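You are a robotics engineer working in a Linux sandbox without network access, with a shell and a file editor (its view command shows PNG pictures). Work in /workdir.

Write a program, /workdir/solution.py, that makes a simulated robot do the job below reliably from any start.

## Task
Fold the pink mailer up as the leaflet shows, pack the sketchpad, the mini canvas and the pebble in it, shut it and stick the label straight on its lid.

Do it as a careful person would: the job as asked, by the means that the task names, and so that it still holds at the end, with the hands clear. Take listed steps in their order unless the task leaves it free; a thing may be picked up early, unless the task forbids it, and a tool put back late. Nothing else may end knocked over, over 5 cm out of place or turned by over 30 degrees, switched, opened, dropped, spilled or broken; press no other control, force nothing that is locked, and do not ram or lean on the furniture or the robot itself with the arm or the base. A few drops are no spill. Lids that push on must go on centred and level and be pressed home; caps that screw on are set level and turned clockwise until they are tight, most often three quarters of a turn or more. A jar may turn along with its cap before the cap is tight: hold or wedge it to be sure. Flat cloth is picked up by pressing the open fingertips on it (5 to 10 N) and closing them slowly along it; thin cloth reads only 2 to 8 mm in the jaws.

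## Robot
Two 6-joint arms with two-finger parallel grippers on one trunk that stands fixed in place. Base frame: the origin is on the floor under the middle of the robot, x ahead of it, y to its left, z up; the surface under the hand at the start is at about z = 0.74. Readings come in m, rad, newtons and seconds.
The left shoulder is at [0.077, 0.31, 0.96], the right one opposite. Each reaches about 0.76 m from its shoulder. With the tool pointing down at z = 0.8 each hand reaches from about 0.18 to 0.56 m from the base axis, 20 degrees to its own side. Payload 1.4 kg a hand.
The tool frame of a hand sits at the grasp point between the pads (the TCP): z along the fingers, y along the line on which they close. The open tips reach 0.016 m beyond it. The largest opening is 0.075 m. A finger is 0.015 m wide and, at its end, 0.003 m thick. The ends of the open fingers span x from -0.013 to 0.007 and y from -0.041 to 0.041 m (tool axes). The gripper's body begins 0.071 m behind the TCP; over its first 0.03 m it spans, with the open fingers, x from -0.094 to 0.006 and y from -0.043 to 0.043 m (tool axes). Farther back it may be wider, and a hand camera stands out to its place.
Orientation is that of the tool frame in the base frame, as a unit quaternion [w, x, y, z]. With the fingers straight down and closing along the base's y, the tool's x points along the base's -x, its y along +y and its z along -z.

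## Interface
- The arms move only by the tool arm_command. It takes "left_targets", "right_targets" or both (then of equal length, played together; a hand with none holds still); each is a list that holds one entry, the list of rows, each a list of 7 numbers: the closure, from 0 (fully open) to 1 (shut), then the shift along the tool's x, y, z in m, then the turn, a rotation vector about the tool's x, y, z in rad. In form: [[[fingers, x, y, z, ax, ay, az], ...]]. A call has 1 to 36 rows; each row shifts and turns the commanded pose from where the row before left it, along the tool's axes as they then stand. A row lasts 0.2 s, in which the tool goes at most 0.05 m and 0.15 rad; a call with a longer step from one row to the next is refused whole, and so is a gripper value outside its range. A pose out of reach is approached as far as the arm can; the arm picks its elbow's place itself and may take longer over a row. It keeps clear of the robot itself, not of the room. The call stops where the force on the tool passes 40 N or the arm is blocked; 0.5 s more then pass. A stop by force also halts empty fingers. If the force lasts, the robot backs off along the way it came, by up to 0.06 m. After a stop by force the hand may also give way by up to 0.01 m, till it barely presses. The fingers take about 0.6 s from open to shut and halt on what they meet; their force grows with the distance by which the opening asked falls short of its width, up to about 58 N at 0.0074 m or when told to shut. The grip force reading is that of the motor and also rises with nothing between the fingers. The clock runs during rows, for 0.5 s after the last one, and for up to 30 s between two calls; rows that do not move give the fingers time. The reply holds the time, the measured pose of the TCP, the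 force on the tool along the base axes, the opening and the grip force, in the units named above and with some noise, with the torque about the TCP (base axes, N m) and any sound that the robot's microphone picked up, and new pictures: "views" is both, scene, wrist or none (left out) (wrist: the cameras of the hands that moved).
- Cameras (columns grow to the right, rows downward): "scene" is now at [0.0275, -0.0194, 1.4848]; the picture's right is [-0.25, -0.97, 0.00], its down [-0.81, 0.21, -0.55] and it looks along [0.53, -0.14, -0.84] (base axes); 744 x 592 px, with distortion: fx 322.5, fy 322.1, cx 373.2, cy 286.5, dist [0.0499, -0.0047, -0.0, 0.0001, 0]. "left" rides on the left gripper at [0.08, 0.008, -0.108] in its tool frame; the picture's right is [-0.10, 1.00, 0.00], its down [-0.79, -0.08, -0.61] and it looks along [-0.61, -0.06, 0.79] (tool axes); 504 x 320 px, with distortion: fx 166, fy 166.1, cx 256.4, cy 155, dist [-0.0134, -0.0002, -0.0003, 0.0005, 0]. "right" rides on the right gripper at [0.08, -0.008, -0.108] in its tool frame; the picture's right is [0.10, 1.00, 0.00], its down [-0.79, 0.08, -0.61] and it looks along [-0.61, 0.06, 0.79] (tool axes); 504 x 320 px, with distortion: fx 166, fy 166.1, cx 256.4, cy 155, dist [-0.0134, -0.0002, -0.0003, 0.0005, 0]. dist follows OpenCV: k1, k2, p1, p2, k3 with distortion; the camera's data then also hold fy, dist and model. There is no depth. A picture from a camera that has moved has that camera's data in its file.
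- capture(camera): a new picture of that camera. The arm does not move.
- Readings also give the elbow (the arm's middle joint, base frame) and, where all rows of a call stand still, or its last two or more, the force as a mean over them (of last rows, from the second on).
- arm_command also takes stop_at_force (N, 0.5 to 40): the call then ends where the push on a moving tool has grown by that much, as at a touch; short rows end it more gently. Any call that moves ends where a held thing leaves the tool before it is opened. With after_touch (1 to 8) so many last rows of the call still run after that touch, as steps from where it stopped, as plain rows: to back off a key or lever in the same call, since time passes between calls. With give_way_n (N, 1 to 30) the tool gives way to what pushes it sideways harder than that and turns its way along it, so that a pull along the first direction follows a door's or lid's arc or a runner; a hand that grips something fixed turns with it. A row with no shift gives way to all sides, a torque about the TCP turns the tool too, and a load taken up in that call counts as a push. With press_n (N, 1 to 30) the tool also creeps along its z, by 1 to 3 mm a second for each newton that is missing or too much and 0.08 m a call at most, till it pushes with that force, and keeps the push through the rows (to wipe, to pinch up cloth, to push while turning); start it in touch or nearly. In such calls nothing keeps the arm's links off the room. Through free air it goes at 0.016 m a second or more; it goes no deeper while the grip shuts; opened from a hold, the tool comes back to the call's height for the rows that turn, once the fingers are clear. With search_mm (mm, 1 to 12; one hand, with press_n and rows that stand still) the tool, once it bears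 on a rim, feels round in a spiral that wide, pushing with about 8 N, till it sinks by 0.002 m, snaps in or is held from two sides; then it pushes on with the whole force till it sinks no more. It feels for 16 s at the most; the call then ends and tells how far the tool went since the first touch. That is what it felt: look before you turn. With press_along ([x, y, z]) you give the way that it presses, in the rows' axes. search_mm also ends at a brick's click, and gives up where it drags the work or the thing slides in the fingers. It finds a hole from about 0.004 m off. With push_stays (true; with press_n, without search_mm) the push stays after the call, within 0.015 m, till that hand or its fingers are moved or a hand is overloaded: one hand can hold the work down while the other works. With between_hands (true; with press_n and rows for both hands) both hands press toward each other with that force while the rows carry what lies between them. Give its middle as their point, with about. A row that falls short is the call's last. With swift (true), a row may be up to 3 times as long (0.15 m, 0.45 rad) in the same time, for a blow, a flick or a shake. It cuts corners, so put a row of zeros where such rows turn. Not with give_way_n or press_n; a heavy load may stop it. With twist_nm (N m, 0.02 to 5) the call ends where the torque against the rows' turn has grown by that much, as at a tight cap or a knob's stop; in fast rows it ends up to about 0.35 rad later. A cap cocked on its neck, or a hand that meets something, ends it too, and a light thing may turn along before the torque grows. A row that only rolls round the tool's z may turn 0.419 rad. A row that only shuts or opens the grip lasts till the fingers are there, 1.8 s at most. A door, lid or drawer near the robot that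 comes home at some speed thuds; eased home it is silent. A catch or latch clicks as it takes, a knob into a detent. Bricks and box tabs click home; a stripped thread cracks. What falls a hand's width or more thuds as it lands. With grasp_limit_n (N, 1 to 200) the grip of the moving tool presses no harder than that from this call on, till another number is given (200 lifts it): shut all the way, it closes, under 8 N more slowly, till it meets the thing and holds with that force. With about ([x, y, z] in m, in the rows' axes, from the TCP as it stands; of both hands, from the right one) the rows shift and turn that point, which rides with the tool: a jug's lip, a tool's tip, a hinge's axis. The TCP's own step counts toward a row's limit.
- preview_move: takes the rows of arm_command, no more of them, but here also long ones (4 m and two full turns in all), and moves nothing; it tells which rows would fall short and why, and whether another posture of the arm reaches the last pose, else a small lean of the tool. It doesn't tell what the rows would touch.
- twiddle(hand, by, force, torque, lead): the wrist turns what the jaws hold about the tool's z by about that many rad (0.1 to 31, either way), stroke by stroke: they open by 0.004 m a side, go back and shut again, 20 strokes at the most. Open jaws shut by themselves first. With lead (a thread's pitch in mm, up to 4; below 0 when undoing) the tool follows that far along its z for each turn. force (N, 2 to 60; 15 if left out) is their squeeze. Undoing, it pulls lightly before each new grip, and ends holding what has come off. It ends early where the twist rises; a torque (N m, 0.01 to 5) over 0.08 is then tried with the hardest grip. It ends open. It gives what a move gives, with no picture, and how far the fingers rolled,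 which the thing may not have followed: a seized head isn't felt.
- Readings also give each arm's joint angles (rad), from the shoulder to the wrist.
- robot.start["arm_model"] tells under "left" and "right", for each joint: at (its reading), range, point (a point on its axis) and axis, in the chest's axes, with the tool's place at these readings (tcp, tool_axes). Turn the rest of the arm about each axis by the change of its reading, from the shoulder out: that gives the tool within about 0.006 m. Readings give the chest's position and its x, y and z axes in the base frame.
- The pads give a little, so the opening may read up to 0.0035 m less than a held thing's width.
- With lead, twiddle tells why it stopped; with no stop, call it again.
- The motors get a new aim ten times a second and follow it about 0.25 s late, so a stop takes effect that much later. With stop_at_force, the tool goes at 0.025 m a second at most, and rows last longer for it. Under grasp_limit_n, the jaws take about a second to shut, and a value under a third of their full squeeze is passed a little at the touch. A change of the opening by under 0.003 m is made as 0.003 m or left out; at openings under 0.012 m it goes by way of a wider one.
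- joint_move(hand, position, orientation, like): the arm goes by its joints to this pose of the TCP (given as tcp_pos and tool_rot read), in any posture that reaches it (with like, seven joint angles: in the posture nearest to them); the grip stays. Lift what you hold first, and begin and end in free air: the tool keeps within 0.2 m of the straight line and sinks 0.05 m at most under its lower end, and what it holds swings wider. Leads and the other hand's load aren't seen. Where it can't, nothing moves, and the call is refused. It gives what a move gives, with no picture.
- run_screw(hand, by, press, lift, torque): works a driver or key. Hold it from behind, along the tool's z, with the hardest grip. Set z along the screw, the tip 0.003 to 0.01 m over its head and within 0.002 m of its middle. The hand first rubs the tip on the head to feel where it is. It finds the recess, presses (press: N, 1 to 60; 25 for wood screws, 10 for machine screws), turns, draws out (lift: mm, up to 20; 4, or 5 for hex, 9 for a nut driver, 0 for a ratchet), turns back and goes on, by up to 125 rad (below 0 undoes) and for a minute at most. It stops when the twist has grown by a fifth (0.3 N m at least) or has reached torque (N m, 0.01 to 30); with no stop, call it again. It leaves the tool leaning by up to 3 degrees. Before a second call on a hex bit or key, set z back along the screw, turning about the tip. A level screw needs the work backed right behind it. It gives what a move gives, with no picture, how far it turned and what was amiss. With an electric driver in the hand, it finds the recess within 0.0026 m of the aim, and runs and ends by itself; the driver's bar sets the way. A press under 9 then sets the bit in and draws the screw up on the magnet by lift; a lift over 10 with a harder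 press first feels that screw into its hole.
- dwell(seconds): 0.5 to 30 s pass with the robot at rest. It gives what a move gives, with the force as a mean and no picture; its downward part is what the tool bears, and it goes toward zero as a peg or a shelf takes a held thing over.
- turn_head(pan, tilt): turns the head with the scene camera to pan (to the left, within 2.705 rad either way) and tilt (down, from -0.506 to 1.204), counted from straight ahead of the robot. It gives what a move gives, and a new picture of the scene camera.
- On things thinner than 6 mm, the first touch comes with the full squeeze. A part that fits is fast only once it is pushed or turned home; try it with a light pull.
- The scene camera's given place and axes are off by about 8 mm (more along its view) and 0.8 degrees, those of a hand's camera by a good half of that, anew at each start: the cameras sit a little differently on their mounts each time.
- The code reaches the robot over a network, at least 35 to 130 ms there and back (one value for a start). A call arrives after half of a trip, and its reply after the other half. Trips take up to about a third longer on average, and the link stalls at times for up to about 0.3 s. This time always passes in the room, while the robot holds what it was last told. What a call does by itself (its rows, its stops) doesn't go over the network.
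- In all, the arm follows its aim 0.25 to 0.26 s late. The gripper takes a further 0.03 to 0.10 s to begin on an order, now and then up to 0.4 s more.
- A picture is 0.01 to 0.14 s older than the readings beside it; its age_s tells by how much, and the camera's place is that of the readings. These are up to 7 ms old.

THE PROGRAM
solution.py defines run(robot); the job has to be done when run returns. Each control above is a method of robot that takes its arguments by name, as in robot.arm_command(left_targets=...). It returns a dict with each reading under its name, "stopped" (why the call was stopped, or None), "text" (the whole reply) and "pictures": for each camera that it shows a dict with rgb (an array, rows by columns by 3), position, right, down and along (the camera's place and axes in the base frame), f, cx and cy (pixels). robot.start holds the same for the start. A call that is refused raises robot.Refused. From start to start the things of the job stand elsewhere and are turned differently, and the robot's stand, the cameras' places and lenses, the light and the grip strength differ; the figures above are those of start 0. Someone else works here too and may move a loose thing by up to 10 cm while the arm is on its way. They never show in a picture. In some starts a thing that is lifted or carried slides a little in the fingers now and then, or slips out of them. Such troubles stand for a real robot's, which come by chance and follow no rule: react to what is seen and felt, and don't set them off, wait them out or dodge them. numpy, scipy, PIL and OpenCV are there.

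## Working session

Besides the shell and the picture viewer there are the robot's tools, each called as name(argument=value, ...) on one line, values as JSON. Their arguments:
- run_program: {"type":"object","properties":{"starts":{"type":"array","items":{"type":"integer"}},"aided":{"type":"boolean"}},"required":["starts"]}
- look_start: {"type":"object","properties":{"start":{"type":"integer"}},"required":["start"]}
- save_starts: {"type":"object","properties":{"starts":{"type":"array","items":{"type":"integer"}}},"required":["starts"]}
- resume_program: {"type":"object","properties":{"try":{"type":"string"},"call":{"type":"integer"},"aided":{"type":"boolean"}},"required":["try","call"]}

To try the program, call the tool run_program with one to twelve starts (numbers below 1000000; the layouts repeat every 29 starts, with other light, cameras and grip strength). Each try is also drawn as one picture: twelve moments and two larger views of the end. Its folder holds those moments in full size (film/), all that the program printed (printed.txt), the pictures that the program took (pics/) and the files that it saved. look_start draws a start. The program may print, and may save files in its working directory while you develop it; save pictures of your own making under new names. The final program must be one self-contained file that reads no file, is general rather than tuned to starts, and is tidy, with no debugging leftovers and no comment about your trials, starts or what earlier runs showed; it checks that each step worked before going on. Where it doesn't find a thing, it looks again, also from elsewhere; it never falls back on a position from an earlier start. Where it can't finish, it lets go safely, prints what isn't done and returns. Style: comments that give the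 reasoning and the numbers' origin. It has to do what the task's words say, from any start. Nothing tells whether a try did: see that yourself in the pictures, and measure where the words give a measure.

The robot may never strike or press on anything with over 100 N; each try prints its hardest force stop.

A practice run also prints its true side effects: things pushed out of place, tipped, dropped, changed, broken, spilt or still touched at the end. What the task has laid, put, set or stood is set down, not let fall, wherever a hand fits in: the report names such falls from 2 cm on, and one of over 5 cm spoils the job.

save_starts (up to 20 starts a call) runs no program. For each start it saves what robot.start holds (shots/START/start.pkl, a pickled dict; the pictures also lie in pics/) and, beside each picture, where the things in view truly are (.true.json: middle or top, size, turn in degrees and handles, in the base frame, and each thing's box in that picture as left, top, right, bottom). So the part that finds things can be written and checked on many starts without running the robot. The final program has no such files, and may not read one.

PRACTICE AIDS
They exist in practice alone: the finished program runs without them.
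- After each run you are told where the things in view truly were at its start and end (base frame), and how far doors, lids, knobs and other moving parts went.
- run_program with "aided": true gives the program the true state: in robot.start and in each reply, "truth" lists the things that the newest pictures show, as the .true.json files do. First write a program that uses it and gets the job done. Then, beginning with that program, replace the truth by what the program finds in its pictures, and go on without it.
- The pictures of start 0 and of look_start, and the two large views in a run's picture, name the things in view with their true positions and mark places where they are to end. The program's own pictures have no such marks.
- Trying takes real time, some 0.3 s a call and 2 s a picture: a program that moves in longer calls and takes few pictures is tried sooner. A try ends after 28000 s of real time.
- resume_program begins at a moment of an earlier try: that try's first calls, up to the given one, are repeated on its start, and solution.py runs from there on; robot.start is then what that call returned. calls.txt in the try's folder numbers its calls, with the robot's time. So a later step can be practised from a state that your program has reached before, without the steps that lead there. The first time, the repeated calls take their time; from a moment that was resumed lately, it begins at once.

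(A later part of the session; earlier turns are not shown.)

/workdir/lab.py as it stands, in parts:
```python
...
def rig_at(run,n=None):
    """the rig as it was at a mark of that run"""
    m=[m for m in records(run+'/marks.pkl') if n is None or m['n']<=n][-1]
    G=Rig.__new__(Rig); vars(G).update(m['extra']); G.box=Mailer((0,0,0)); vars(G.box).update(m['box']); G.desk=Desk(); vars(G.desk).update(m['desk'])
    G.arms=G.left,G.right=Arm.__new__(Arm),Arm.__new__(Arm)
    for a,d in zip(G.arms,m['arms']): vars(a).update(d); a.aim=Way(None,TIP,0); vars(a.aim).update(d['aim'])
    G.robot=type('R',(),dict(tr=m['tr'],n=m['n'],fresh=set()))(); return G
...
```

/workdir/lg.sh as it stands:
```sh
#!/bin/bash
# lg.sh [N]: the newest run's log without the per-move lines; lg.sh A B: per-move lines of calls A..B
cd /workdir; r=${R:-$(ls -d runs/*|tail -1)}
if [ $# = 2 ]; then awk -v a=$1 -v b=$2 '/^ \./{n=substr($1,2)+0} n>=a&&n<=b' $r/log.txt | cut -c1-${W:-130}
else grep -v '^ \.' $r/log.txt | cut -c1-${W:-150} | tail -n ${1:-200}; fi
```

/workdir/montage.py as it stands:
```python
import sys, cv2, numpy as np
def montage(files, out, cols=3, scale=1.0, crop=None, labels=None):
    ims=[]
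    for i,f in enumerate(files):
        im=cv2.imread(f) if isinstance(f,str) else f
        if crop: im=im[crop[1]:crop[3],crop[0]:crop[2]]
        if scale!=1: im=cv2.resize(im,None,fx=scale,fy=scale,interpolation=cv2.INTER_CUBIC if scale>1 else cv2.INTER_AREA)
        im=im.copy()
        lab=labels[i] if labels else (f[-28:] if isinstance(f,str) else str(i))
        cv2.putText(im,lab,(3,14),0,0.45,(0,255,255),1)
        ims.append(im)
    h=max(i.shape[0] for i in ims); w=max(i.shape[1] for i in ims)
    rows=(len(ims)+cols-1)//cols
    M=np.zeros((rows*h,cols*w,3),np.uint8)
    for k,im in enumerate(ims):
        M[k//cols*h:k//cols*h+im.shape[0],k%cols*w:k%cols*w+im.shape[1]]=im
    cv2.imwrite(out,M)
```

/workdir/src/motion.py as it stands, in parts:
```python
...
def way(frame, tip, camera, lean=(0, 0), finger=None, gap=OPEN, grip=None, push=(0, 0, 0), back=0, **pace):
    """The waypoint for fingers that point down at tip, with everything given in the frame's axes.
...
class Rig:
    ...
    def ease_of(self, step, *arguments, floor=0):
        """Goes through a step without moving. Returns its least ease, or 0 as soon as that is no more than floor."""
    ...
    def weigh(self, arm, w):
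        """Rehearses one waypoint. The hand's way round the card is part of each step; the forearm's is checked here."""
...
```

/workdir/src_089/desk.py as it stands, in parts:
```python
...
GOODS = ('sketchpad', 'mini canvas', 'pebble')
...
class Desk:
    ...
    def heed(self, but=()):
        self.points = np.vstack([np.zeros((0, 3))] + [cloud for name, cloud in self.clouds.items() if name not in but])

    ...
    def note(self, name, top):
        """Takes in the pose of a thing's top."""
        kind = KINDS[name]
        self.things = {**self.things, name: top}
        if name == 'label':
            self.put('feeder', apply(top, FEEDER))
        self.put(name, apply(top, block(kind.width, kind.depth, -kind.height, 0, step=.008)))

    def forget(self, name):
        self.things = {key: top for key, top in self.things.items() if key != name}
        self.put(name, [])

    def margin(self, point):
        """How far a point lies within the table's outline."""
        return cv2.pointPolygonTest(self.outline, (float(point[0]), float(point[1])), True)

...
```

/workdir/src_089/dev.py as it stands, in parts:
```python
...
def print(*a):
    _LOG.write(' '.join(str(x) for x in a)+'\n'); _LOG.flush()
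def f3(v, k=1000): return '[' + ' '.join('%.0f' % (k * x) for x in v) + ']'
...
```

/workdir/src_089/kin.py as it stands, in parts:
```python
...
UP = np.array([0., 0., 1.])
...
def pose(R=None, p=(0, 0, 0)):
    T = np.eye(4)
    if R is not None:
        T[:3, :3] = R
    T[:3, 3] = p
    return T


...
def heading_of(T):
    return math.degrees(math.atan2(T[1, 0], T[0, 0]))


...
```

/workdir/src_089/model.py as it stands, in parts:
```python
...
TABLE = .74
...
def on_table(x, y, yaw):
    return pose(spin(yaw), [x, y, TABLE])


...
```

```bash
cd /workdir && cat src/pack.py
```

```text
# ----------------------------------------------------------------------------------------------------------- packing

# Where each thing goes. Two columns leave room for the fingers beside the things, and for the wings and the tuck flap
# along the walls. The farther back a thing lies, the more the hand has to pitch away from the upright lid, and the
# farther before its middle (off) it is gripped.
Berth = collections.namedtuple('Berth', 'X Y pitches off')
BERTHS = {'sketchpad': Berth(-.034, .006, (30, 36), 0), 'mini canvas': Berth(.033, .028, (35,), .008),
          'pebble': Berth(.033, -.023, (17, 25), 0)}
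SQUEEZE = 15                     # holds the heaviest of them, and marks none


def at_goods(top, name, pitch, off, up, gap=0, **pace):
    """The waypoint for a grip across a thing's width, with the fingertips just clear of what it lies on."""
    return way(top, [0, -off, .0035 + .005 * sin(abs(pitch)) - KINDS[name].height + up], FRONT, (0, -pitch), gap=gap, **pace)


def symmetry(name):
    """By how many degrees a thing can be turned and offer the same grip; a round one offers one wherever it is tried."""
    kind = KINDS[name]
    return 20 if kind.round else 90 if kind.width == kind.depth else 180


def in_box(G, name):
    return (abs(apply(inv(G.box.frame), G.desk.things[name][:3, 3])[:2]) < (.085, .058)).all()


def find_goods(G, view, name, frame, reach, inside, least=.42):
    """The pose of a thing's top near the frame, on the table or inside the mailer; None if it isn't there.

    A thing that has fallen on its face shows the colour of its rim all over. That is less telling, so all that is known
    to be something else is then left out.
    """
    kind, known = KINDS[name], ()
    if G.desk.face_down.get(name):
        kind = kind._replace(contrasts=[(measure, *[zone.replace('rim', part) for zone in zones], usual) for part in ('rim', 'heart')
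                                        for measure, *zones, usual in kind.contrasts if 'heart' not in zones])
        known = np.vstack([cloud for key, cloud in G.desk.clouds.items() if key not in (name, 'board')] + [
            apply(G.box.frame, block(.04, .04, .01, .016, BERTHS[key][:2])) for key in GOODS if key not in G.desk.things])
    top, share = match(view, kind, frame, reach, 90, None if inside else G.box, known)
    top = refine(view, kind, top)
    top[2, 3] = (TABLE + CARD if inside else G.desk.level(top[:3, 3])) + kind.height
    trace_find(view, name, top, share)  #dev
    return refine(view, kind, top) if share > least else None


def relocate(G, arm, name):
    """Looks for a thing from the hand above it. Returns whether it still lies where it lay: someone may have moved it."""
    if G.rehearsing:
        return True
    if FAKE: return True  #dev
    before = G.desk.things[name]
    # A glare may take two thirds of the contrasts, but from so near nothing else shows a fifth of them.
    top = find_goods(G, take_picture(G, arm)[0], name, before, .12, in_box(G, name), least=.25)
    if top is None:
        search(G, name)
        return False
    turn = wrap(heading_of(top) - heading_of(before), symmetry(name))
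    G.desk.note(name, on_table(*top[:2, 3], heading_of(before) + turn) @ pose(p=(top[2, 3] - TABLE) * UP))
    return length(top[:3, 3] - before[:3, 3]) < .025 and abs(turn) < 12


def search(G, name):
    """Looks for a lost thing on the table from the head, and in the box from a hand: first for its face, then for its back."""
    def take_views():
        # It has been moved by 10 cm at most, or has fallen on its way to the box.
        (x, y, _), start = G.box.place, G.desk.things[name][:2, 3]
        middle, reach = (start + (x, y)) / 2, math.dist(start, (x, y)) / 2 + .14
        for towards in (start, (.4, 0), (x, y)):
            yield take_picture(G, None, towards)[0], pose(p=[*middle, TABLE + BOARD]), reach, False
        G.do(overview, [(G.left, x - dx, y + dy, lean) for dy in (.03, .08) for dx in (.03, .06) for lean in (0, 20)])
        yield take_picture(G, G.left)[0], G.box.frame, .07, True

    for arm in G.arms:
        G.park(arm)
    for face_down, views in zip((False, True), itertools.tee(take_views())):
        G.desk.face_down[name] = face_down
        for view, ground, reach, inside in views:
            top = find_goods(G, view, name, ground @ pose(p=KINDS[name].height * UP), reach, inside)
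            if top is not None:
                return G.desk.note(name, top)
    raise Trouble(f'the {name} is not to be seen')


def pick(G, arm, name, turn, pitch, off):
    """Picks a thing up, unless it turns out to have been moved. Returns whether it did."""
    def W(*height_and_jaws, **pace):
        return at_goods(G.desk.things[name] @ pose(spin(turn)), name, pitch, off, *height_and_jaws, **pace)

    G.jump(arm, W(.06, OPEN, wait=1))
    if not relocate(G, arm, name):
        return False
    G.desk.heed(but=(name, 'board'))
    card = G.box.points()
    G.need(hand_gap(W(0).tcp, OPEN, card[card[:, 2] > TABLE + .008]), .003, .02, 'the mailer')
    G.move(arm, W(.022, OPEN, speed=.08, wait=1))
    # The things are no thicker than the hand's error in height, so the fingertips feel for what they lie on.
    G.move(arm, G.trimmed(arm, W(0, OPEN, speed=.04)), G.trimmed(arm, W(-.003, OPEN, push=downward(2))))
    G.clasp(arm, 0, SQUEEZE)
    if holds_goods(G, arm):
        arm.load, arm.put_back = .045, lambda: set_down(G, arm, W, jump=True)
        G.move(arm, W(.03, speed=.1), W(.11))
    if not holds_goods(G, arm):
        raise Trouble(f'the {name} is not in the jaws')
    return True


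def holds_goods(G, arm):
    return G.rehearsing or .04 < arm.opening < .069 or FAKE


def set_down(G, arm, W, jump=False):
    """Lowers what the hand holds till it is borne, and lets go. W makes the waypoints, from their height and the jaws' gap."""
    if jump:
        G.jump(arm, W(.075, wait=1))
    G.move(arm, G.trimmed(arm, W(.03, speed=.07, wait=1)))
    if not G.rehearsing and arm.lag[2] > .012:
        raise Trouble('the thing has caught on the way down')
    G.move(arm, G.trimmed(arm, W(0, speed=.04)), W(-.003, push=downward(2), wait=1))
    if not holds_goods(G, arm):
        raise Trouble('the thing has slipped from the jaws')
    gap = min(OPEN, (.052 if G.rehearsing or FAKE else arm.opening) + .009)
    G.clasp(arm, gap)
    arm.load = 0
    G.move(arm, W(.03, gap, speed=.08), W(.11, gap))


def stow(G, arm, name, pitch):
    X, Y, _, off = BERTHS[name]

    def W(*height_and_jaws, **pace):
        return at_goods(G.box.frame @ pose(p=[X, Y, CARD + KINDS[name].height]), name, pitch, off, *height_and_jaws, **pace)

    G.jump(arm, W(.095, wait=1))
    sight(G, arm, .002, {'lid': 4})
    G.move(arm, W(.075, wait=1))
    set_down(G, arm, W)
    G.desk.forget(name)
    trace_packed(G, arm, name)  #dev


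def pack(G, arm, name, turn, pitch):
    return pick(G, arm, name, turn, pitch, BERTHS[name].off) and stow(G, arm, name, pitch)


def pack_as_it_lies(G, name):
    G.do(pack, [(G.left, name, turn, pitch) for pitch in BERTHS[name].pitches for turn in range(0, 360, symmetry(name))])


def fetch(G, name):
    """Takes a thing that offers no grip fit for its berth in any way that it can, and lays it down where it does."""
    height, others = KINDS[name].height, [cloud for key, cloud in G.desk.clouds.items() if key not in (name, 'board')]
    tree = cKDTree(np.vstack([*others, G.box.points()])[:, :2])
    spots = sorted(itertools.product(np.arange(.34, .58, .03), np.arange(0, .45, .03)), key=lambda spot: math.dist(spot, (.44, .22)))

    def lay_down(G, pitch, x, y, heading):
        top = on_table(x, y, heading) @ pose(p=(G.desk.level((x, y, 0)) - TABLE + height) * UP)
        rim = apply(top, [(*polar(.05, a), 0) for a in range(0, 360, 45)])
        G.need(min(map(G.desk.margin, rim)), 0, .02, "the table's edge")
        G.need(tree.query((x, y))[0] * (len(set(map(G.desk.level, rim))) == 1), .055, .075, 'other things')
        set_down(G, G.left, functools.partial(at_goods, top, name, pitch, 0), jump=True)
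        G.desk.note(name, top)
        if G.rehearsing:
            pack_as_it_lies(G, name)

    def bring(G, turn, pitch):
        places = [(pitch, *spot, heading) for spot in spots for heading in (-90, -120, -60)]
        return pick(G, G.left, name, turn, pitch, 0) and G.do(lay_down, places)

    # Jaws that close askew by up to 25 degrees still pass the thing. A hand that leans far reaches far.
    grips = list(itertools.product(range(0, 360, symmetry(name)), (0, -12, 12, -25, 25), (20, 0, 33, 39, 44, -20, -32)))
    G.do(bring, [(turn + skew, pitch) for turn, skew, pitch in grips], [abs(skew) / 20 + abs(pitch) / 100 for _, skew, pitch in grips])


def room_to_pack(G):
    for name in GOODS:
        G.do(stow, [(G.left, name, pitch) for pitch in BERTHS[name].pitches[:1]])


def pack_goods(G, name):
    if not G.ease_of(room_to_pack, floor=.3):
        make_room(G, (.385, -.11, -125), room_to_pack)
    if G.ease_of(pack_as_it_lies, name, floor=.15):
        pack_as_it_lies(G, name)
    elif in_box(G, name):
        print(f'the {name} has fallen into the mailer, where the fingers have no room to take it again')
        G.desk.forget(name)
    else:
        fetch(G, name)
```

```bash
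cd /workdir && cat src/place.py && cat t39.py
```

```text
# ------------------------------------------------------------------------------------- holding and moving the mailer

PITCHES = (0, -8, 8, -16, 16, -24, -32)      # a hand's lean towards the lid, the likelier ones first


def withdraw(G, arm, gap, back):
    """Takes the push off, opens the jaws to that gap and draws the hand back along its fingers."""
    tcp = arm.aim.tcp
    G.move(arm, way_to(tcp, arm.aim.grip), way_to(tcp, gap), way_to(tcp @ pose(p=-back * UP), gap), squeeze=HARD)


def press(G, arm, force):
    G.move(arm, Way(arm.aim.tip, arm.aim.at, arm.aim.grip, downward(force)))


def on_wall(t, wall, y, z):
    """Y and Z of an ear's point that is y from its wall and z up it, when that wall is raised by so many degrees."""
    return t * (.059 + z * cos(wall) - y * sin(wall)), CARD / 2 + z * sin(wall) + y * cos(wall)


def on_ear(box, s, t, wall, pitch, up=0, opened=False, **pace):
    """The waypoint for a grip on an ear's middle. Open jaws straddle the ear where it leans at rest."""
    Y, Z = on_wall(t, wall, .036, .036)
    X = .0905 + opened * cos(box.angle[ear(t, s)]) * np.interp(wall, (0, 90), (.046, .034))
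    return way(box.frame, [s * X, Y + up * sin(pitch), Z + up * cos(pitch)], FRONT, (0, pitch),
               gap=opened * np.interp(wall, (0, 90), (.05, .032)), **pace)


def confirm_grip(G, arm, what, least=.0006, most=.005):
    if not G.rehearsing and not least < arm.opening < most and not FAKE:
        raise Trouble(what + ' is not in the jaws')


def at_side(box, s, Y, pitch):
    """Makes waypoints for work on a side wall.

    The fingertips are at p and q, each given as (inwards from the wall's crease, up); the push slopes down from inwards.
    """
    def W(p, q, force=0, slope=90, **pace):
        a, b = ([s * (.0931 - inwards), Y, Z] for inwards, Z in (p, q))
        return pair(box.frame, a, b, FRONT, (0, pitch), push=force * np.array([-s * cos(slope), 0, -sin(slope)]), **pace)
    return W


def card_gap(G, frame):
    return min(.05, cKDTree(G.desk.points).query(G.box.points(frame), distance_upper_bound=.05)[0].min())


def weigh_place(G, frame, relief=0):
    """Rehearses the mailer itself at a place: clear of other things, and with no more than a corner of its base off the table."""
    gap, least = card_gap(G, frame), .004 - relief / 8
    # Points of card and of things that overlap are still that far apart, so there is no margin to use up below it.
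    G.need(gap if gap > least else -1, least, .025 - relief, 'the card meets things')
    G.need(min(map(G.desk.margin, apply(frame, spread_over(OUTLINES[0], 1)))), -.03, .015, "the table's edge")


def slide(G, arm, place):
    """Slides the mailer, which the hand holds, to a new place. The pads hold it rigidly, so it follows the hand."""
    hand, goal = inv(G.box.frame) @ arm.aim.tip, on_table(*place)
    count = steps(arm.aim.tip, goal @ hand, .04, .2)
    tips = [between(arm.aim.tip, goal @ hand, (k + 1) / count) for k in range(count)]
    if G.rehearsing:
        # Card that lies near other things can't be farther from them as it sets out.
        relief = np.clip(.025 - card_gap(G, G.box.frame), 0, .02)
        for k, tip in enumerate(tips):
            G.box.place = place_of(tip @ inv(hand))
            weigh_place(G, G.box.frame, relief * (1 - (k + 1) / count))
            G.move(arm, Way(tip, arm.aim.at, arm.aim.grip))
    else:
        press(G, arm, 0)
        before = inv(arm.tcp) @ G.box.frame
        G.move(arm, Way(tips[-1], arm.aim.at, arm.aim.grip, speed=.09, turn=.35))
        G.box.place = place_of(arm.tcp @ before)
        G.doubt[30:, 30:] += np.diag([.004, .004, 2]) ** 2
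    G.box.place[2] = place[2] + wrap(G.box.place[2] - place[2])


def drag(G, arm, s, t, pitch, place):
    """Moves the blank by an ear that stands."""
    box, loose = G.box, {ear(t, s): 6, WALL[t]: 3}

    def W(*height_and_jaws, **pace):
        return on_ear(box, s, t, box.angle[WALL[t]] - t * box.angle['base'], pitch, *height_and_jaws, **pace)

    G.jump(arm, W(.06, True, wait=1))
    look(G, arm, .006, loose)
    G.move(arm, W(.03, True), W(0, True, speed=.08), W(wait=1))
    confirm_grip(G, arm, 'the ear')
    slide(G, arm, place)
    G.move(arm, W(0, True), W(.06, True, wait=1))
    look(G, arm, .006, loose)


def on_side(box, s, pitch, Z, gap, **pace):
    """The waypoint astride a rolled side wall, near its front, out of the lid's way."""
    return at_side(box, s, -.027, pitch)([.0034 + gap / 2, Z], [.0034 - gap / 2, Z], share=.5, **pace)


def side_release(G, arm, s, pitch):
    W = functools.partial(on_side, G.box, s, pitch)
    return lambda: G.move(arm, W(.046, SIDE_WALL, grip=0), W(.046, .03), W(.12, .035))


def hold_side(G, arm, s, pitch):
    W = functools.partial(on_side, G.box, s, pitch)
    if arm.hold == (s, pitch):
        return
    G.release(G.other(arm))
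    G.jump(arm, W(.11, .045, wait=1))
    look(G, arm, .008, {'lid': 3, ('wing', s): 3})
    card = G.box.points()
    G.need(hand_gap(W(.046, .02).tcp, .02, card[card[:, 2] > TABLE + .08]), .005, .011, 'the lid')
    G.move(arm, W(.08, .035), W(.046, .035, speed=.1), W(.046, SIDE_WALL, grip=0, wait=2))
    confirm_grip(G, arm, 'the side wall', .004, .016)
    arm.hold, arm.let_go = (s, pitch), side_release(G, arm, s, pitch)


def carry(G, arm, s, pitch, place):
    hold_side(G, arm, s, pitch)
    slide(G, arm, place)
    G.release(arm)


def remoteness(place, other):
    """How far apart two places of the mailer are; 5 cm count as much as 25 degrees."""
    return length((np.asarray(place) - other) / (.05, .05, 25))


def transfer(G, goal):
    """Brings the mailer to a place, in stages if one grip doesn't reach all the way."""
    for stage_count in range(3):
        here = G.box.place
        if remoteness(here, goal) < (.4 if stage_count else .1):
            return
        sides = [s for s in WALL if rolled(G.box.angle, s)]
        if sides:
            step, grips = carry, [(G.arms[s > 0], s, pitch) for pitch in (-30, -22, -38, -44) for s in sides]
        else:
            step, grips = drag, [(arm, s, t, pitch) for pitch in (-8, -20, 5) for t in (1, -1) for s in (1, -1)
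                                 for arm in G.arms[::-1] if G.box.angle[ear(t, s)] > 55 and (t > 0 or G.box.angle['base'] < 5)]
        stages = [here + np.multiply(share, goal - here) for share in (1, (1, 1, .4), (.4, .4, 1), .5, (1, 0, .5), (0, 1, .5))]
        G.do(step, [(*grip, stage) for stage in stages for grip in grips],
             [2 * (stage is not stages[0]) + .3 * remoteness(stage, goal) + .7 * k / len(grips)
              for stage in stages for k in range(len(grips))])
    G.need(1 - remoteness(G.box.place, goal), 0, .5, 'the mailer can not be brought there')


def places_near(G, wish):
    """Places for the mailer and their costs, which grow with the distance from the wish; staying put saves a move."""
    places = [wish + np.array(d) for d in itertools.product((-.06, -.04, -.02, 0, .02, .04), np.arange(-.24, .07, .03),
                                                            np.arange(-45, 46, 9))]
    return [G.box.place] + places, np.array([.35 * remoteness(G.box.place, wish) - .4]
                                            + [.35 * remoteness(place, wish) for place in places])


def best_place(G, wish, step):
    """The place near the wish at which a step, which takes it as its argument, has most ease."""
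    places, costs = places_near(G, wish)
    best, = G.choose(step, [(place,) for place in places], costs)
    if G.ease_of(step, best) < .3:
        # Where room is scarce, a finer search round that place finds some more.
        shifts = list(itertools.product((0, -.01, .01), (0, -.015, .015), (0, -4.5, 4.5)))[1:]
        best, = G.choose(step, [(best,)] + [(best + shift,) for shift in shifts], [-.2] + [0] * len(shifts))
    return best


def make_room(G, wish, work):
    """Brings the mailer to the place nearest to the wish that gives room for some work."""
    def work_at(G, place):
        G.box.place = place
        work(G)

    def bring_there(G, place):
        if place is not G.box.place:
            weigh_place(G, on_table(*place))
        G.need(G.ease_of(work_at, place, floor=G.floor) - G.slack, 0, 1, G.why)
        transfer(G, place)

    transfer(G, best_place(G, wish, bring_there))


def arrange(G, wish, work):
    make_room(G, wish, work)
    work(G)


def with_holder(G, s, wish, work, pitches=(-35, -42, -28)):
    """The same for work during which the other hand holds the side s; that hand also brings the box there."""
    arm = G.arms[s > 0]

    def hold_there(G, pitch, place):
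        hold_side(G, arm, s, pitch)
        if remoteness(place, G.box.place) > .2:
            slide(G, arm, place)
        press(G, arm, 8)
        work(G)

    def hold_it(G):
        G.do(hold_there, [(pitch, G.box.place) for pitch in pitches])

    places, costs = places_near(G, wish)
    try:
        best = G.choose(hold_there, [(pitch, place) for pitch in pitches for place in places],
                        np.concatenate([costs + .25 * k for k in range(len(pitches))]), strict=True)
    except Trouble:
        return arrange(G, wish, hold_it)
    hold_there(G, *best)
from lab import *
G=rig_at('/workdir/runs/089_start21',282); a=G.left
for n,t in G.desk.things.items(): print(n,f3(t[:3,3]),round(heading_of(t)))
print(UPPER_ARM,FOREARM,STRAIGHT_ELBOW,RANGES[2])
def st(w):
    q=a.solve(w.tcp); return (UPPER_ARM + FOREARM) * (1 - math.cos(max(0, q[2] - STRAIGHT_ELBOW) / 2)), min((q-RANGES[:,0]).min(),(RANGES[:,1]-q).min()), q[4]
for pitch,cam in ((30,(-1,0,0)),(44,(-1,0,0)),(40,(1,0,0)),(50,(0,1,0)),(58,(0,1,0)),(58,(0,-1,0))):
    xs=[x for x in np.arange(.5,.85,.005) if st(way(np.eye(4),[x,.288,.75],cam,(-pitch,0)))[0]>.004]
    w=way(np.eye(4),[max(xs),.288,.75],cam,(-pitch,0)); print(pitch,cam,'%.3f'%max(xs),np.round(st(w),2),'corner %.3f'%(apply(w.tcp,CORNERS)[:,2].min()-TABLE))
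for name in GOODS:
  out=[]
  for turn in range(0,360,symmetry(name)):
    for skew in (0,-12,12,-25,25):
      for pitch in (20,33,39,44,-20,-32):
        w=at_goods(G.desk.things[name]@pose(spin(turn+skew)),name,pitch,0,0,OPEN); s=st(w)
        if s[0]>.003 and s[1]>.04: out.append((turn+skew,pitch,round(s[0]*1000),round(1000*min(hand_gap(w.tcp,OPEN,c) for k,c in G.desk.clouds.items() if k not in(name,'board') and len(c)))))
  print(name,out[:14])
```

```bash
cd /workdir && sed -n 1,110p src/desk.py
```

```text
# ---------------------------------------------------------------------------------------------- the table's top

BOARD = .006                     # the grey board under the feeder and the three things
LIGHT, WARM = (0, 1, 0), (1, -.5, -.5)       # measures: weights for the logs of red, green and blue, whose differences don't depend on the light

# Each thing's size, and the contrasts that tell it: (measure, zone, zone with less of it, by about how much). The rim is
# the band inside its outline, the ring the band outside, and the heart its middle, where each of them bears a picture.
Kind = collections.namedtuple('Kind', 'width depth height round contrasts')
KINDS = {'sketchpad': Kind(.052, .073, .016, False, [(WARM, 'ring', 'rim', .3), (WARM, 'heart', 'rim', .55)]),
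         'mini canvas': Kind(.05, .05, .016, False, [(LIGHT, 'rim', 'ring', .45), (WARM, 'heart', 'rim', .2), (LIGHT, 'rim', 'heart', .2)]),
         'pebble': Kind(.052, .052, .012, True, [(LIGHT, 'ring', 'rim', .2), (WARM, 'heart', 'ring', .2), (LIGHT, 'heart', 'rim', .04),
                                                 (WARM, 'rim', 'ring', .04)]),
         'label': Kind(.06, .085, 0, False, [(LIGHT, 'rim', 'ring', .5), (LIGHT, 'heart', 'ring', .5)])}
GOODS = ('sketchpad', 'mini canvas', 'pebble')
LABEL_HEIGHT = .081              # on its feeder


def block(width, depth, low, high, centre=(0, 0), step=.012):
    """Points on an upright block's top and sides."""
    outline = rectangle(width, depth) + centre
    sides = [np.c_[around(outline, step), np.full(len(around(outline, step)), z)] for z in np.arange(low, high, 2 * step)]
    return np.vstack([spread_over(outline, step) + high * UP, *sides])


# In the label's frame, whose Y points into the feeder: the feeder's body and the lip over which the label stands out.
FEEDER = np.vstack([block(.12, .11, -.075, -.002, (0, .045)), block(.1, .009, -.004, -.002, (0, -.014))])


class Desk:
    """The table's outline, and what stands on it besides the mailer, as clouds of points to keep clear of."""

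    def __init__(self):
        self.outline, self.board, self.things, self.clouds, self.points = None, None, {}, {}, np.zeros((0, 3))
        self.face_down = {}

    def heed(self, but=()):
        self.points = np.vstack([np.zeros((0, 3))] + [cloud for name, cloud in self.clouds.items() if name not in but])

    def put(self, name, cloud):
        self.clouds = {**self.clouds, name: np.reshape(cloud, (-1, 3))}
        self.heed()

    def note(self, name, top):
        """Takes in the pose of a thing's top."""
        kind = KINDS[name]
        self.things = {**self.things, name: top}
        if name == 'label':
            self.put('feeder', apply(top, FEEDER))
        self.put(name, apply(top, block(kind.width, kind.depth, -kind.height, 0, step=.008)))

    def forget(self, name):
        self.things = {key: top for key, top in self.things.items() if key != name}
        self.put(name, [])

    def margin(self, point):
        """How far a point lies within the table's outline."""
        return cv2.pointPolygonTest(self.outline, (float(point[0]), float(point[1])), True)

    def level(self, point):
        on_board = self.board is None or (abs(apply(inv(self.board), point)[:2]) < (.08, .18)).all()
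        return TABLE + BOARD * on_board


def zones(kind, turn, cell=.003, band=.007):
    """For each of eight sectors of a thing that is turned by so many degrees, kernels that take the mean over each zone."""
    grid = square_grid(math.hypot(kind.width, kind.depth) / 2 + 2 * band, cell) @ spin(turn)[:2, :2]
    radius, (x, y) = np.linalg.norm(grid, axis=2), np.moveaxis(grid, 2, 0)
    depth = kind.width / 2 - radius if kind.round else np.minimum(kind.width / 2 - abs(x), kind.depth / 2 - abs(y))
    masks = {'rim': band / 2 - abs(depth - band / 2), 'ring': band / 2 - abs(depth + band / 2), 'heart': .017 - radius}
    for middle in range(0, 360, 45):
        sector = np.clip(2 - abs(wrap(np.degrees(np.arctan2(y, x)) - middle)) / 15, 0, 1)
        weights = {zone: np.float32(np.clip(mask / cell + .5, 0, 1) * sector) for zone, mask in masks.items()}
        yield {zone: weight / weight.sum() for zone, weight in weights.items()}


def silhouette(view, box):
    """Where the mailer shows in a picture."""
    mask = np.zeros(view.grey.shape, np.uint8)
    for T, outline in zip(inv(view.pose) @ box.frame @ panel_poses(box.angle.values()), OUTLINES):
        cv2.fillPoly(mask, [view.pixels(around(outline, .02) @ T[:3, :2].T + T[:3, 3]).astype(np.int32)], 1)
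    return mask


def match(view, kind, frame, reach, turn, box, known=()):
    """The pose in the frame's XY plane, within that reach and turn of the frame, where a thing's contrasts are strongest.

    Also returns the weakest of them there, as a share of its usual size. Each counts as in the third and fourth weakest
    sectors, so a glare or a finger may spoil one side, while edges and corners of other things show in too few.
    Places that the box or some known points cover in the picture are left out.
    """
    grid, uv = view.chart(frame, reach + .07, .003)
    logs = np.log(view.sample(view.rgb, uv) + 10)
    allowed = (np.linalg.norm(grid, axis=2) <= reach) & view.holds(uv)
    if box is not None:
        hidden = view.sample(silhouette(view, box), uv) > 0
        allowed &= ~hidden
        # The box is painted over, so that a thing which has fallen against it has ground on all sides.
        logs[cv2.dilate(np.uint8(hidden), np.ones((3, 3))) > 0] = np.median(logs[allowed], axis=0) if allowed.any() else 0
    if len(known):
        eye, known = apply(inv(frame), view.pose[:3, 3]), apply(inv(frame), known)
        covered = eye + (known - eye) * eye[2] / np.maximum(.01, eye[2] - known[:, 2:])
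        allowed &= cKDTree(covered[:, :2]).query(grid)[0] > .012
    best = -np.inf, frame, 0
    for angle in [0] if kind.round else np.arange(-turn, turn + 1, 7.5):
        kernels = list(zones(kind, angle))
        shares = np.array([np.sort([cv2.filter2D(logs @ np.float32(measure), -1, kernel[more] - kernel[less]) for kernel in kernels],
                                   axis=0)[2:4].mean(axis=0) / usual for measure, more, less, usual in kind.contrasts])
        score = np.where(allowed, shares.min(axis=0) + .3 * shares[0], -np.inf)
```

```bash
cd /workdir && grep -n "^def \|^class \|    def " src/motion.py && sed -n '/^def way(/,/^def pair(/p' src/motion.py | head -40 && sed -n '/    def need(/,/    def weigh(/p' src/motion.py | head -90
```

```text
5:class Trouble(Exception):
15:def downward(force):
19:class Way:
22:    def __init__(self, tip, at, grip, push=(0, 0, 0), speed=.2, turn=.65, wait=0):
27:    def tcp(self):
31:def way_to(tcp, grip, **pace):
35:def way(frame, tip, camera, lean=(0, 0), finger=None, gap=OPEN, grip=None, push=(0, 0, 0), back=0, **pace):
48:def pair(frame, a, b, camera, lean, share=0, grip=None, push=(0, 0, 0), **pace):
82:def hand_gap(tcp, opening, points):
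98:def ball_gap(centres, radii, points):
102:def row_between(start, goal, grip):
107:class Arm:
110:    def __init__(self, side, start):
120:    def read(self, reply):
124:    def pose_at(self, q):
127:    def solve(self, tcp):
130:    def sensitivity(self):
136:    def tcp(self):
140:    def lag(self):
144:    def rebase(self, grip):
149:    def correct(self, change):
155:    def balls(self, q):
160:    def give(self, q, at, push):
173:    def plan(self, ways):
201:    def row(self, grip, goal):
206:    def resume(self, rows):
215:class Rig:
218:    def __init__(self, robot):
225:    def other(self, arm):
228:    def call(self, control, **arguments):
243:    def need(self, room, least, plenty, why):
251:    def ease_of(self, step, *arguments, floor=0):
266:    def choose(self, step, options, costs=None, strict=False):
292:    def do(self, step, options, costs=None):
302:    def trunk_gap(self, balls):
306:    def arms_gap(self, arm, balls):
312:    def weigh(self, arm, w):
336:    def crowded(self, arm, rows):
344:    def dodged(self, arm, w):
352:    def move(self, arm, *ways, squeeze=None):
402:    def trimmed(self, arm, w):
408:    def clasp(self, arm, opening, squeeze=HARD):
417:    def free_room(self, arm, q, opening, points):
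425:    def route(self, arm, goal, opening):
430:        def sound(q):
433:        def above(q, tcp):
438:        def line(a, b, step=.035):
443:        def spare(a, b):
471:    def travel(self, arm, w):
486:    def park(self, arm):
495:    def jump(self, arm, w):
503:    def release(self, *arms):
def way(frame, tip, camera, lean=(0, 0), finger=None, gap=OPEN, grip=None, push=(0, 0, 0), back=0, **pace):
    """The waypoint for fingers that point down at tip, with everything given in the frame's axes.

    The camera is on the side that `camera` names and the hand leans by so many degrees towards X and Y. tip is the end
    of the finger on the side that `finger` names, or else the middle between the two, `back` up from their ends. The
    jaws are `gap` apart, though they may be told to go to `grip`.
    """
    R = rot([0, math.radians(lean[0]), 0]) @ rot([-math.radians(lean[1]), 0, 0]) @ axes(-UP, camera)
    side = 0 if finger is None else np.sign(R[:, 1] @ finger)
    return Way(frame @ pose(R, tip), TIP + [0, side * gap / 2, -back], gap if grip is None else grip,
               frame[:3, :3] @ np.asarray(push, float), **pace)


def pair(frame, a, b, camera, lean, share=0, grip=None, push=(0, 0, 0), **pace):
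    def need(self, room, least, plenty, why):
        """Notes how much room a rehearsed move has for something: an ease of 0 at the least, of 1 where it has plenty."""
        ease = (room - least) / (plenty - least) + self.slack
        if self.rehearsing and ease < self.ease:
            self.ease, self.why = ease, why
            if ease <= self.floor:
                raise Trouble('no room: ' + why)

    def ease_of(self, step, *arguments, floor=0):
        """Goes through a step without moving. Returns its least ease, or 0 as soon as that is no more than floor."""
        saved = [(part, dict(vars(part))) for part in (self, self.box, self.desk, *self.arms)]
        self.rehearsing, self.ease, self.floor = True, 1, floor
        try:
            step(self, *arguments)
            return self.ease
        except Trouble:
            return 0
        finally:
            why = self.why
            for part, state in saved:
                vars(part).update(state)
            self.why = why

    def choose(self, step, options, costs=None, strict=False):
        """The arguments for which the step has most ease; a cost of 1 halves that. Without costs, earlier ones are cheaper."""
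        options = list(options)
        weights = .5 ** (np.linspace(0, 1, len(options)) if costs is None else np.asarray(costs))
        if self.failed[step.__name__]:
            weights = weights * [.4 ** self.failed[step.__name__].count(str(option)) for option in options]
        least, most = (self.floor, self.ease) if self.rehearsing else (0, 1)
        best, merit = None, 0
        for k in np.argsort(-weights, kind='stable'):
            if merit >= most * weights[k]:
                break
            ease = self.ease_of(step, *options[k], floor=max(least, merit / weights[k]))
            if ease > 0:
                best, merit = options[k], min(ease, most) * weights[k]
        if best is None and not (strict or self.rehearsing or self.slack):
            # Rather than give up, it uses up the safety margins.
            self.slack = .35
            try:
                return self.choose(step, options, costs)
            finally:
                self.slack = 0
        if best is None:
            raise Trouble(f'no room to {step.__name__.replace("_", " ")}: {self.why}')
        trace_choice(self, step, best)  #dev
        return best

    def do(self, step, options, costs=None):
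        """Carries a step out in the best of its ways, and tells if it came to anything. A way that fails costs more next time."""
        best, result = self.choose(step, options, costs), False
        try:
            result = step(self, *best)
        finally:
            if result is False and not self.rehearsing:
                self.failed[step.__name__].append(str(best))
        return result is not False

    def trunk_gap(self, balls):
        outside = np.maximum(0, np.maximum(SHELF[0] - balls[4:], balls[4:] - CAMERA_DROP - SHELF[1]))
        return (np.linalg.norm(outside, axis=1) - SHELF_RADII).min()

    def arms_gap(self, arm, balls):
        # The controller keeps the commanded poses apart too, and that of a hand that pushes lies well beyond it.
        other = self.other(arm)
        postures = [other.q_aim] + [other.q_aim + other.give(other.q_aim, other.aim.at, other.aim.push)[0]] * bool(other.aim.push.any())
        return min((cdist(balls, other.balls(q)) - APART[:, None] - APART).min() for q in postures)

    def weigh(self, arm, w):
```

```bash
cd /workdir && R=runs/089_start21 W=170 ./lg.sh 276 290 | head -30; cat mk.py | head -60
```

```text
 .276 r [345 -210 230] e [0 -0 -0] [0 -0 -0] F [-0 -0 -1] g0.0/40 stops so far: 3
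 .277 l [-89 -27 112] e [1 -0 2] [0 -0 0] F [-2 -0 0] g44.8/0 stops so far: 3
look278 l  243/34 [440 -147 -90] d[-1 -1 0] h[-0 -0 -0]0.1 lid=-2 Lw=-1
 .279 l [-91 -29 46] e [-1 -2 0] [0 0 0] F [-1 1 2] g8.7/54 stops so far: 3
 .280 l [-90 -27 47] e [-1 0 1] [0 0 0] F [-1 -1 -0] g8.7/54 stops so far: 3
 .281 l [-189 -30 46] e [0 -0 0] [0 -0 -0] F [2 1 0] g8.7/54 stops so far: 3
 .282 l [-89 -29 121] e [1 -2 1] [-0 0 -0] F [-0 -1 -0] g34.8/0 stops so far: 3
packing the sketchpad: no room to bring: out of reach
== looking round | call 282 t 617 real 943 [424 -51 -98]
 .283 l [-87 -53 170] e [2 1 6] [1 -0 -0] F [0 -0 0] g54.7/0 stops so far: 3
 .284 l [-507 -267 231] e [1 3 1] [1 -0 -0] F [0 0 0] g54.7/0 stops so far: 3
look286 s  294/9 [426 -51 -99] d[1 -1 -0] h[1 0 1]0.1 
> overview R 0.376 -0.171 -20 
 .287 r [125 -30 190] e [-1 2 0] [-0 0 -0] F [1 -1 1] g74.7/0 stops so far: 3
look288 r  261/28 [425 -50 -99] d[-1 1 -0] h[-1 -1 0]0.1 
look289 r  261/27 [425 -50 -99] d[0 0 -0] h[-0 -0 0]0.0 
== packing the sketchpad | call 289 t 630 real 956 [425 -50 -99]
packing the sketchpad: no room to bring: out of reach
== looking round | call 289 t 630 real 956 [425 -50 -99]
 .290 r [464 -127 229] e [-1 -1 -1] [-0 0 -0] F [1 1 -1] g74.7/0 stops so far: 3
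look291 s  300/4 [425 -50 -99] d[0 -0 -0] h[0 0 0]0.0 
> overview R 0.375 -0.17 -20 
#!/usr/bin/env python3
"""mk.py [final] [from=RUN_startS:CALL] [stop=words] [say=0] [exp]"""
import sys,glob,pickle,base64,re,os,py_compile
os.chdir('/workdir'); opt=dict(a.split('=',1) if '=' in a else (a,1) for a in sys.argv[1:])
src=''.join(open('src/%s.py'%f).read() for f in 'kin model motion sight desk place fold pack shut label main'.split() if os.path.exists('src/%s.py'%f))
if 'final' in opt:
    src=''.join(l for l in src.splitlines(True) if not l.rstrip().endswith('#dev')).replace(' and not FAKE','').replace(' or FAKE','')
else:
    if 'exp' in opt: src+=open('exp.py').read()
    src+=open('src/dev.py').read()
    if 'stop' in opt: src+='STOP_AT=%r\n'%opt['stop']
    if 'lost' in opt: src+='LOST_MAX=%s\n'%opt['lost']
    if opt.get('say')=='0': src+='SAY=False\n'
    if 'from' in opt:
        r,n=opt['from'].split(':'); run=glob.glob('runs/%s*'%r)[0]; f=open(run+'/marks.pkl','rb'); got=None
        while True:
            try: m=pickle.load(f)
            except EOFError: break
            if m['n']==int(n): got=m
        src+='import base64\nSTATE=pickle.loads(base64.b64decode(%r))\n'%base64.b64encode(pickle.dumps(got)).decode()
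        print('resume',run[5:],'call',got['n'],got['name'])
open('solution.py','w').write(src); py_compile.compile('solution.py',doraise=True); print('built',len(src.splitlines()))
```

```bash
cd /workdir && sed -n '/    def weigh(/,/    def crowded(/p' src/motion.py && sed -n '/^def pair(/,/^def row_between(/p' src/motion.py | sed -n 12,56p && cat dry.py | head -50
```

```text
    def weigh(self, arm, w):
        """Rehearses one waypoint. The hand's way round the card is part of each step; the forearm's is checked here."""
        tcp = w.tcp
        q = arm.solve(tcp)
        change, share = arm.give(q, w.at, w.push)
        beyond = q + change
        self.need(share, .48, .66, 'the push is too weak')
        # A nearly straight elbow and a wrist near its singular poses follow their commands badly.
        stretch = (UPPER_ARM + FOREARM) * (1 - math.cos(max(0, min(q[2], beyond[2]) - STRAIGHT_ELBOW) / 2))
        self.need(stretch if stretch > .0015 else -1, .003, .025, 'out of reach')
        self.need(min((np.minimum(q, beyond) - RANGES[:, 0]).min(), (RANGES[:, 1] - np.maximum(q, beyond)).min()), .04, .16, 'a joint ends')
        self.need(min(q[4], math.pi - q[4]), .25, .4, 'the wrist is singular')
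        balls = arm.balls(beyond)
        self.need(self.trunk_gap(balls), .008, .025, 'the trunk')
        self.need(self.arms_gap(arm, balls), .003, .022, 'the other arm')
        self.need(apply(tcp, CORNERS)[:, 2].min() - TABLE, .005, .013, 'the table')
        things, balls = self.desk.points, arm.balls(q + arm.offsets) + arm.shift
        gap = max(w.grip, 2 * abs(w.at[1]))
        self.need(min(hand_gap(tcp, gap, things), ball_gap(balls[:6], RADII[:6], things)), -.002, .018, 'other things')
        self.need(ball_gap(balls[1:5], RADII[1:5] - .015, self.box.points()), .003, .018, 'the mailer')
        arm.q_aim, arm.aim = q, w

    # Moving

    def crowded(self, arm, rows):
# ----------------------------------------------------------------------------------------------------------- one arm

# The joints are springs with friction: their stiffness (N m / rad) and how far (rad) each trails a slow command. A force
# is made by commanding as far beyond the touch as the springs need for it, which the noisy force reading can't upset.
STIFFNESS = np.array([80., 80., 80., 10., 10., 10.])
DEAD_BAND = np.array([.004, .011, .009, .005, .007, .006])

# The joints' readings are off by some degrees, most at the wrist. Pictures show that the hand's place is nevertheless read
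# truly, to 1 mm, where it points down at this spot (for the left arm), so the error is reckoned from there.
HOME = np.array([.345, .3, .8])

# Balls that stand for the arm: three on the forearm, one on a motor that juts from the wrist, two on the wrist, and these
# in the tool's frame for the gripper, its camera and its fingers. Against the trunk's shelf they have radii of their own.
HAND_BALLS = np.array([[-.044, 0, -.125], [-.044, 0, -.085], [.08, 0, -.108], [-.022, 0, -.04], [-.003, 0, 0]])
RADII = np.array([.06, .05, .04, .034, .063, .047, .047, .05, .025, .03, .006])
APART = RADII + [0, 0, 0, 0, -.006, .008, .012, .012, 0, 0, 0]      # the controller keeps the hands' bodies farther apart
SHELF, SHELF_RADII = np.array([[-1, -.461, 0], [.201, .461, .86]]), np.array([.063, .047, .047, .009, -.002, .018, -.01])
CAMERA_DROP = np.outer([0, 0, 0, 0, .012, 0, 0], UP)     # the controller keeps the camera that much higher above the shelf
# The corners of the gripper's body and of the camera, which reach the table first when the hand leans.
CORNERS = np.array(list(itertools.product((-.094, .006), (-.043, .043), (-.071, -.101)))
                   + list(itertools.product((.06, .1), (-.025, .025), (-.09, -.125))))


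def hand_gap(tcp, opening, points):
    """How far the nearest of the points is from the fingers, the gripper's body and the camera, or a little less.

    A finger is straight on the camera's side, slopes at 45 degrees on the other, and thickens outwards.
    """
    P = (points - tcp[:3, 3]) @ tcp[:3, :3]
    P = P[(P * P).sum(axis=1) < .25 ** 2]
    x, y, up = P[:, 0], abs(P[:, 1]), TIP[2] - P[:, 2]
    beyond = y - opening / 2
    finger = np.max([x - .0065, (-.004 - up - x) / 1.41, -up, up - .087, -beyond,
                     beyond - np.interp(up, (0, .02, .045), (.003, .006, .015))], axis=0)
    body = np.max([x - .006, -.094 - x, y - .045, .087 - up, up - .19], axis=0)
    camera = np.max([-x, x - .1, y - .025, .106 - up, up - .141], axis=0)
    return np.min([finger, body, camera], initial=.1)


def ball_gap(centres, radii, points):
    return (np.sqrt(cdist(centres, points, 'sqeuclidean').min(axis=1, initial=1)) - radii).min()


def row_between(start, goal, grip):
"""Kinematics-only stand-in for the robot: checks reach of a program offline. dry.py START -> dry/START/log.txt"""
import sys, pickle, json, os, time
exec(open('/workdir/src/kin.py').read())
def truth(i):
    return list({x['name']:x for c in ['scene','left','right'] for x in json.load(open(f'/workdir/shots/{i}/pics/000_{c}.true.json'))['things']}.values())
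class Fake:
    class Refused(Exception): pass
    def __init__(S,i):
        S.start=pickle.load(open(f'/workdir/shots/{i}/start.pkl','rb')); S.start['truth']=truth(i); S.t=0
        S.T={k:linkage(s,np.delete(S.start[k+'_joint angles'],2)).tool for k,s in (('left',-1),('right',1))}; S.g=dict(left=.075,right=.075)
    def reply(S):
        r=dict(S.start,stopped=None,text='',t=S.t,pictures={})
        for k,s in (('left',-1),('right',1)): r[k+'_joint angles']=np.insert(joints(s,S.T[k]),2,0).tolist(); r[k+'_opening']=S.g[k]
        return r
    def arm_command(S,left_targets=None,right_targets=None,**k):
        for s,rows in (('left',left_targets),('right',right_targets)):
            for row in rows[0] if rows else []:
                assert length(np.array(row[1:4]))<=.05 and length(np.array(row[4:]))<=.15
                S.T[s]=S.T[s]@pose(rot(row[4:]),row[1:4]); S.g[s]=.075*(1-row[0])
        S.t+=.6+.2*len((left_targets or right_targets)[0]); return S.reply()
    def __getattr__(S,n): return lambda **k: S.reply()
if __name__=='__main__':
    i=int(sys.argv[1]); os.makedirs(f'/workdir/dry/{i}',exist_ok=True); os.chdir(f'/workdir/dry/{i}')
    g={}; exec(compile(open('/workdir/solution.py').read(),'solution.py','exec'),g)
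    if len(sys.argv)>2:
        import cProfile,pstats; cProfile.run('g["run"](Fake(i))','prof'); pstats.Stats('prof').sort_stats('tottime').print_stats(14)
    else: g['run'](Fake(i))
```

```bash
cd /workdir && cat > t40.py <<'E'
from lab import *
G=rig_at('/workdir/runs/089_start21',282); a=G.left
for n,t in G.desk.things.items(): print(n,f3(t[:3,3]),round(heading_of(t)))
print('board',f3(G.desk.board[:3,3]),round(heading_of(G.desk.board)), 'margin', G.desk.margin(G.desk.things['sketchpad'][:3,3]))
for name in GOODS[1:]:
    print(name,'pack %.2f'%G.ease_of(pack_as_it_lies,name),G.why,'fetch %.2f'%G.ease_of(fetch,name),G.why)
G.desk.forget('mini canvas'); G.desk.forget('pebble')
top=G.desk.things['sketchpad']
def one(G,w): G.desk.heed(but=('sketchpad','board')); G.weigh(a,w)
for dy in (-.025,.025):
  for cam in ((0,1,0),(0,-1,0)):
    for pitch in (45,50,54,58):
      out=[]
      for x in (.775,.765,.74,.70):
        e=G.ease_of(one,way(np.eye(4),[x,.289+dy,top[2,3]-.007],cam,(-pitch,0),gap=0)); out.append('%.2f %s'%(e,G.why[:10] if e<1 else ''))
      print(dy,cam,pitch,out)
import time
for x in (.72,.70,.68,.66):
  out=[]
  for h in (0,20,40,60,80,-20,-40,-60):
    G.desk.note('sketchpad',on_table(x,.289,heading_of(top)+h)@pose(p=(top[2,3]-TABLE)*UP))
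    out.append('%d:%.2f'%(h,G.ease_of(fetch,'sketchpad')))
  print(x,out)
E
./mk.py say=0 >/dev/null; time python3 t40.py
```

```text
sketchpad [728 289 762] 12
mini canvas [657 230 762] -73
pebble [638 309 758] 0
label [520 239 821] 104
board [587 255 821] 104 margin 0.13623380661010742
mini canvas pack 0.00 out of reach fetch 0.38 the table's edge
pebble pack 0.00 out of reach fetch 0.84 out of reach
-0.025 (0, 1, 0) 45 ['0.00 out of rea', '0.00 out of rea', '0.62 out of rea', '0.18 other thin']
-0.025 (0, 1, 0) 50 ['0.00 out of rea', '0.13 out of rea', '0.79 other thin', '0.00 other thin']
-0.025 (0, 1, 0) 54 ['0.12 out of rea', '0.56 out of rea', '0.16 other thin', '0.00 other thin']
-0.025 (0, 1, 0) 58 ['0.44 other thin', '0.41 other thin', '0.00 other thin', '0.00 other thin']
-0.025 (0, -1, 0) 45 ['0.00 out of rea', '0.00 out of rea', '0.89 out of rea', '0.49 other thin']
-0.025 (0, -1, 0) 50 ['0.00 out of rea', '0.39 out of rea', '1.00 ', '0.00 other thin']
-0.025 (0, -1, 0) 54 ['0.37 out of rea', '0.81 out of rea', '0.49 other thin', '0.00 other thin']
-0.025 (0, -1, 0) 58 ['0.72 out of rea', '0.73 other thin', '0.09 other thin', '0.00 other thin']
0.025 (0, 1, 0) 45 ['0.00 out of rea', '0.00 out of rea', '0.84 out of rea', '0.18 other thin']
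0.025 (0, 1, 0) 50 ['0.00 out of rea', '0.34 out of rea', '0.84 other thin', '0.00 other thin']
0.025 (0, 1, 0) 54 ['0.32 out of rea', '0.77 out of rea', '0.23 other thin', '0.00 other thin']
0.025 (0, 1, 0) 58 ['0.44 other thin', '0.44 other thin', '0.00 other thin', '0.00 other thin']
0.025 (0, -1, 0) 45 ['0.00 out of rea', '0.00 out of rea', '0.72 out of rea', '1.00 ']
0.025 (0, -1, 0) 50 ['0.00 out of rea', '0.23 out of rea', '1.00 ', '0.56 other thin']
0.025 (0, -1, 0) 54 ['0.21 out of rea', '0.65 out of rea', '1.00 ', '0.32 other thin']
0.025 (0, -1, 0) 58 ['0.56 out of rea', '1.00 out of rea', '1.00 ', '0.39 other thin']
0.72 ['0:0.00', '20:0.00', '40:0.00', '60:0.00', '80:0.00', '-20:0.00', '-40:0.00', '-60:0.00']
0.7 ['0:0.00', '20:0.00', '40:0.28', '60:0.13', '80:0.25', '-20:0.00', '-40:0.00', '-60:0.00']
0.68 ['0:0.00', '20:0.24', '40:0.65', '60:0.81', '80:0.80', '-20:0.00', '-40:0.00', '-60:0.00']
0.66 ['0:0.00', '20:0.81', '40:0.75', '60:0.61', '80:0.76', '-20:0.00', '-40:0.00', '-60:0.00']
real	0m5.723s
user	0m5.665s
sys	0m0.064s
```

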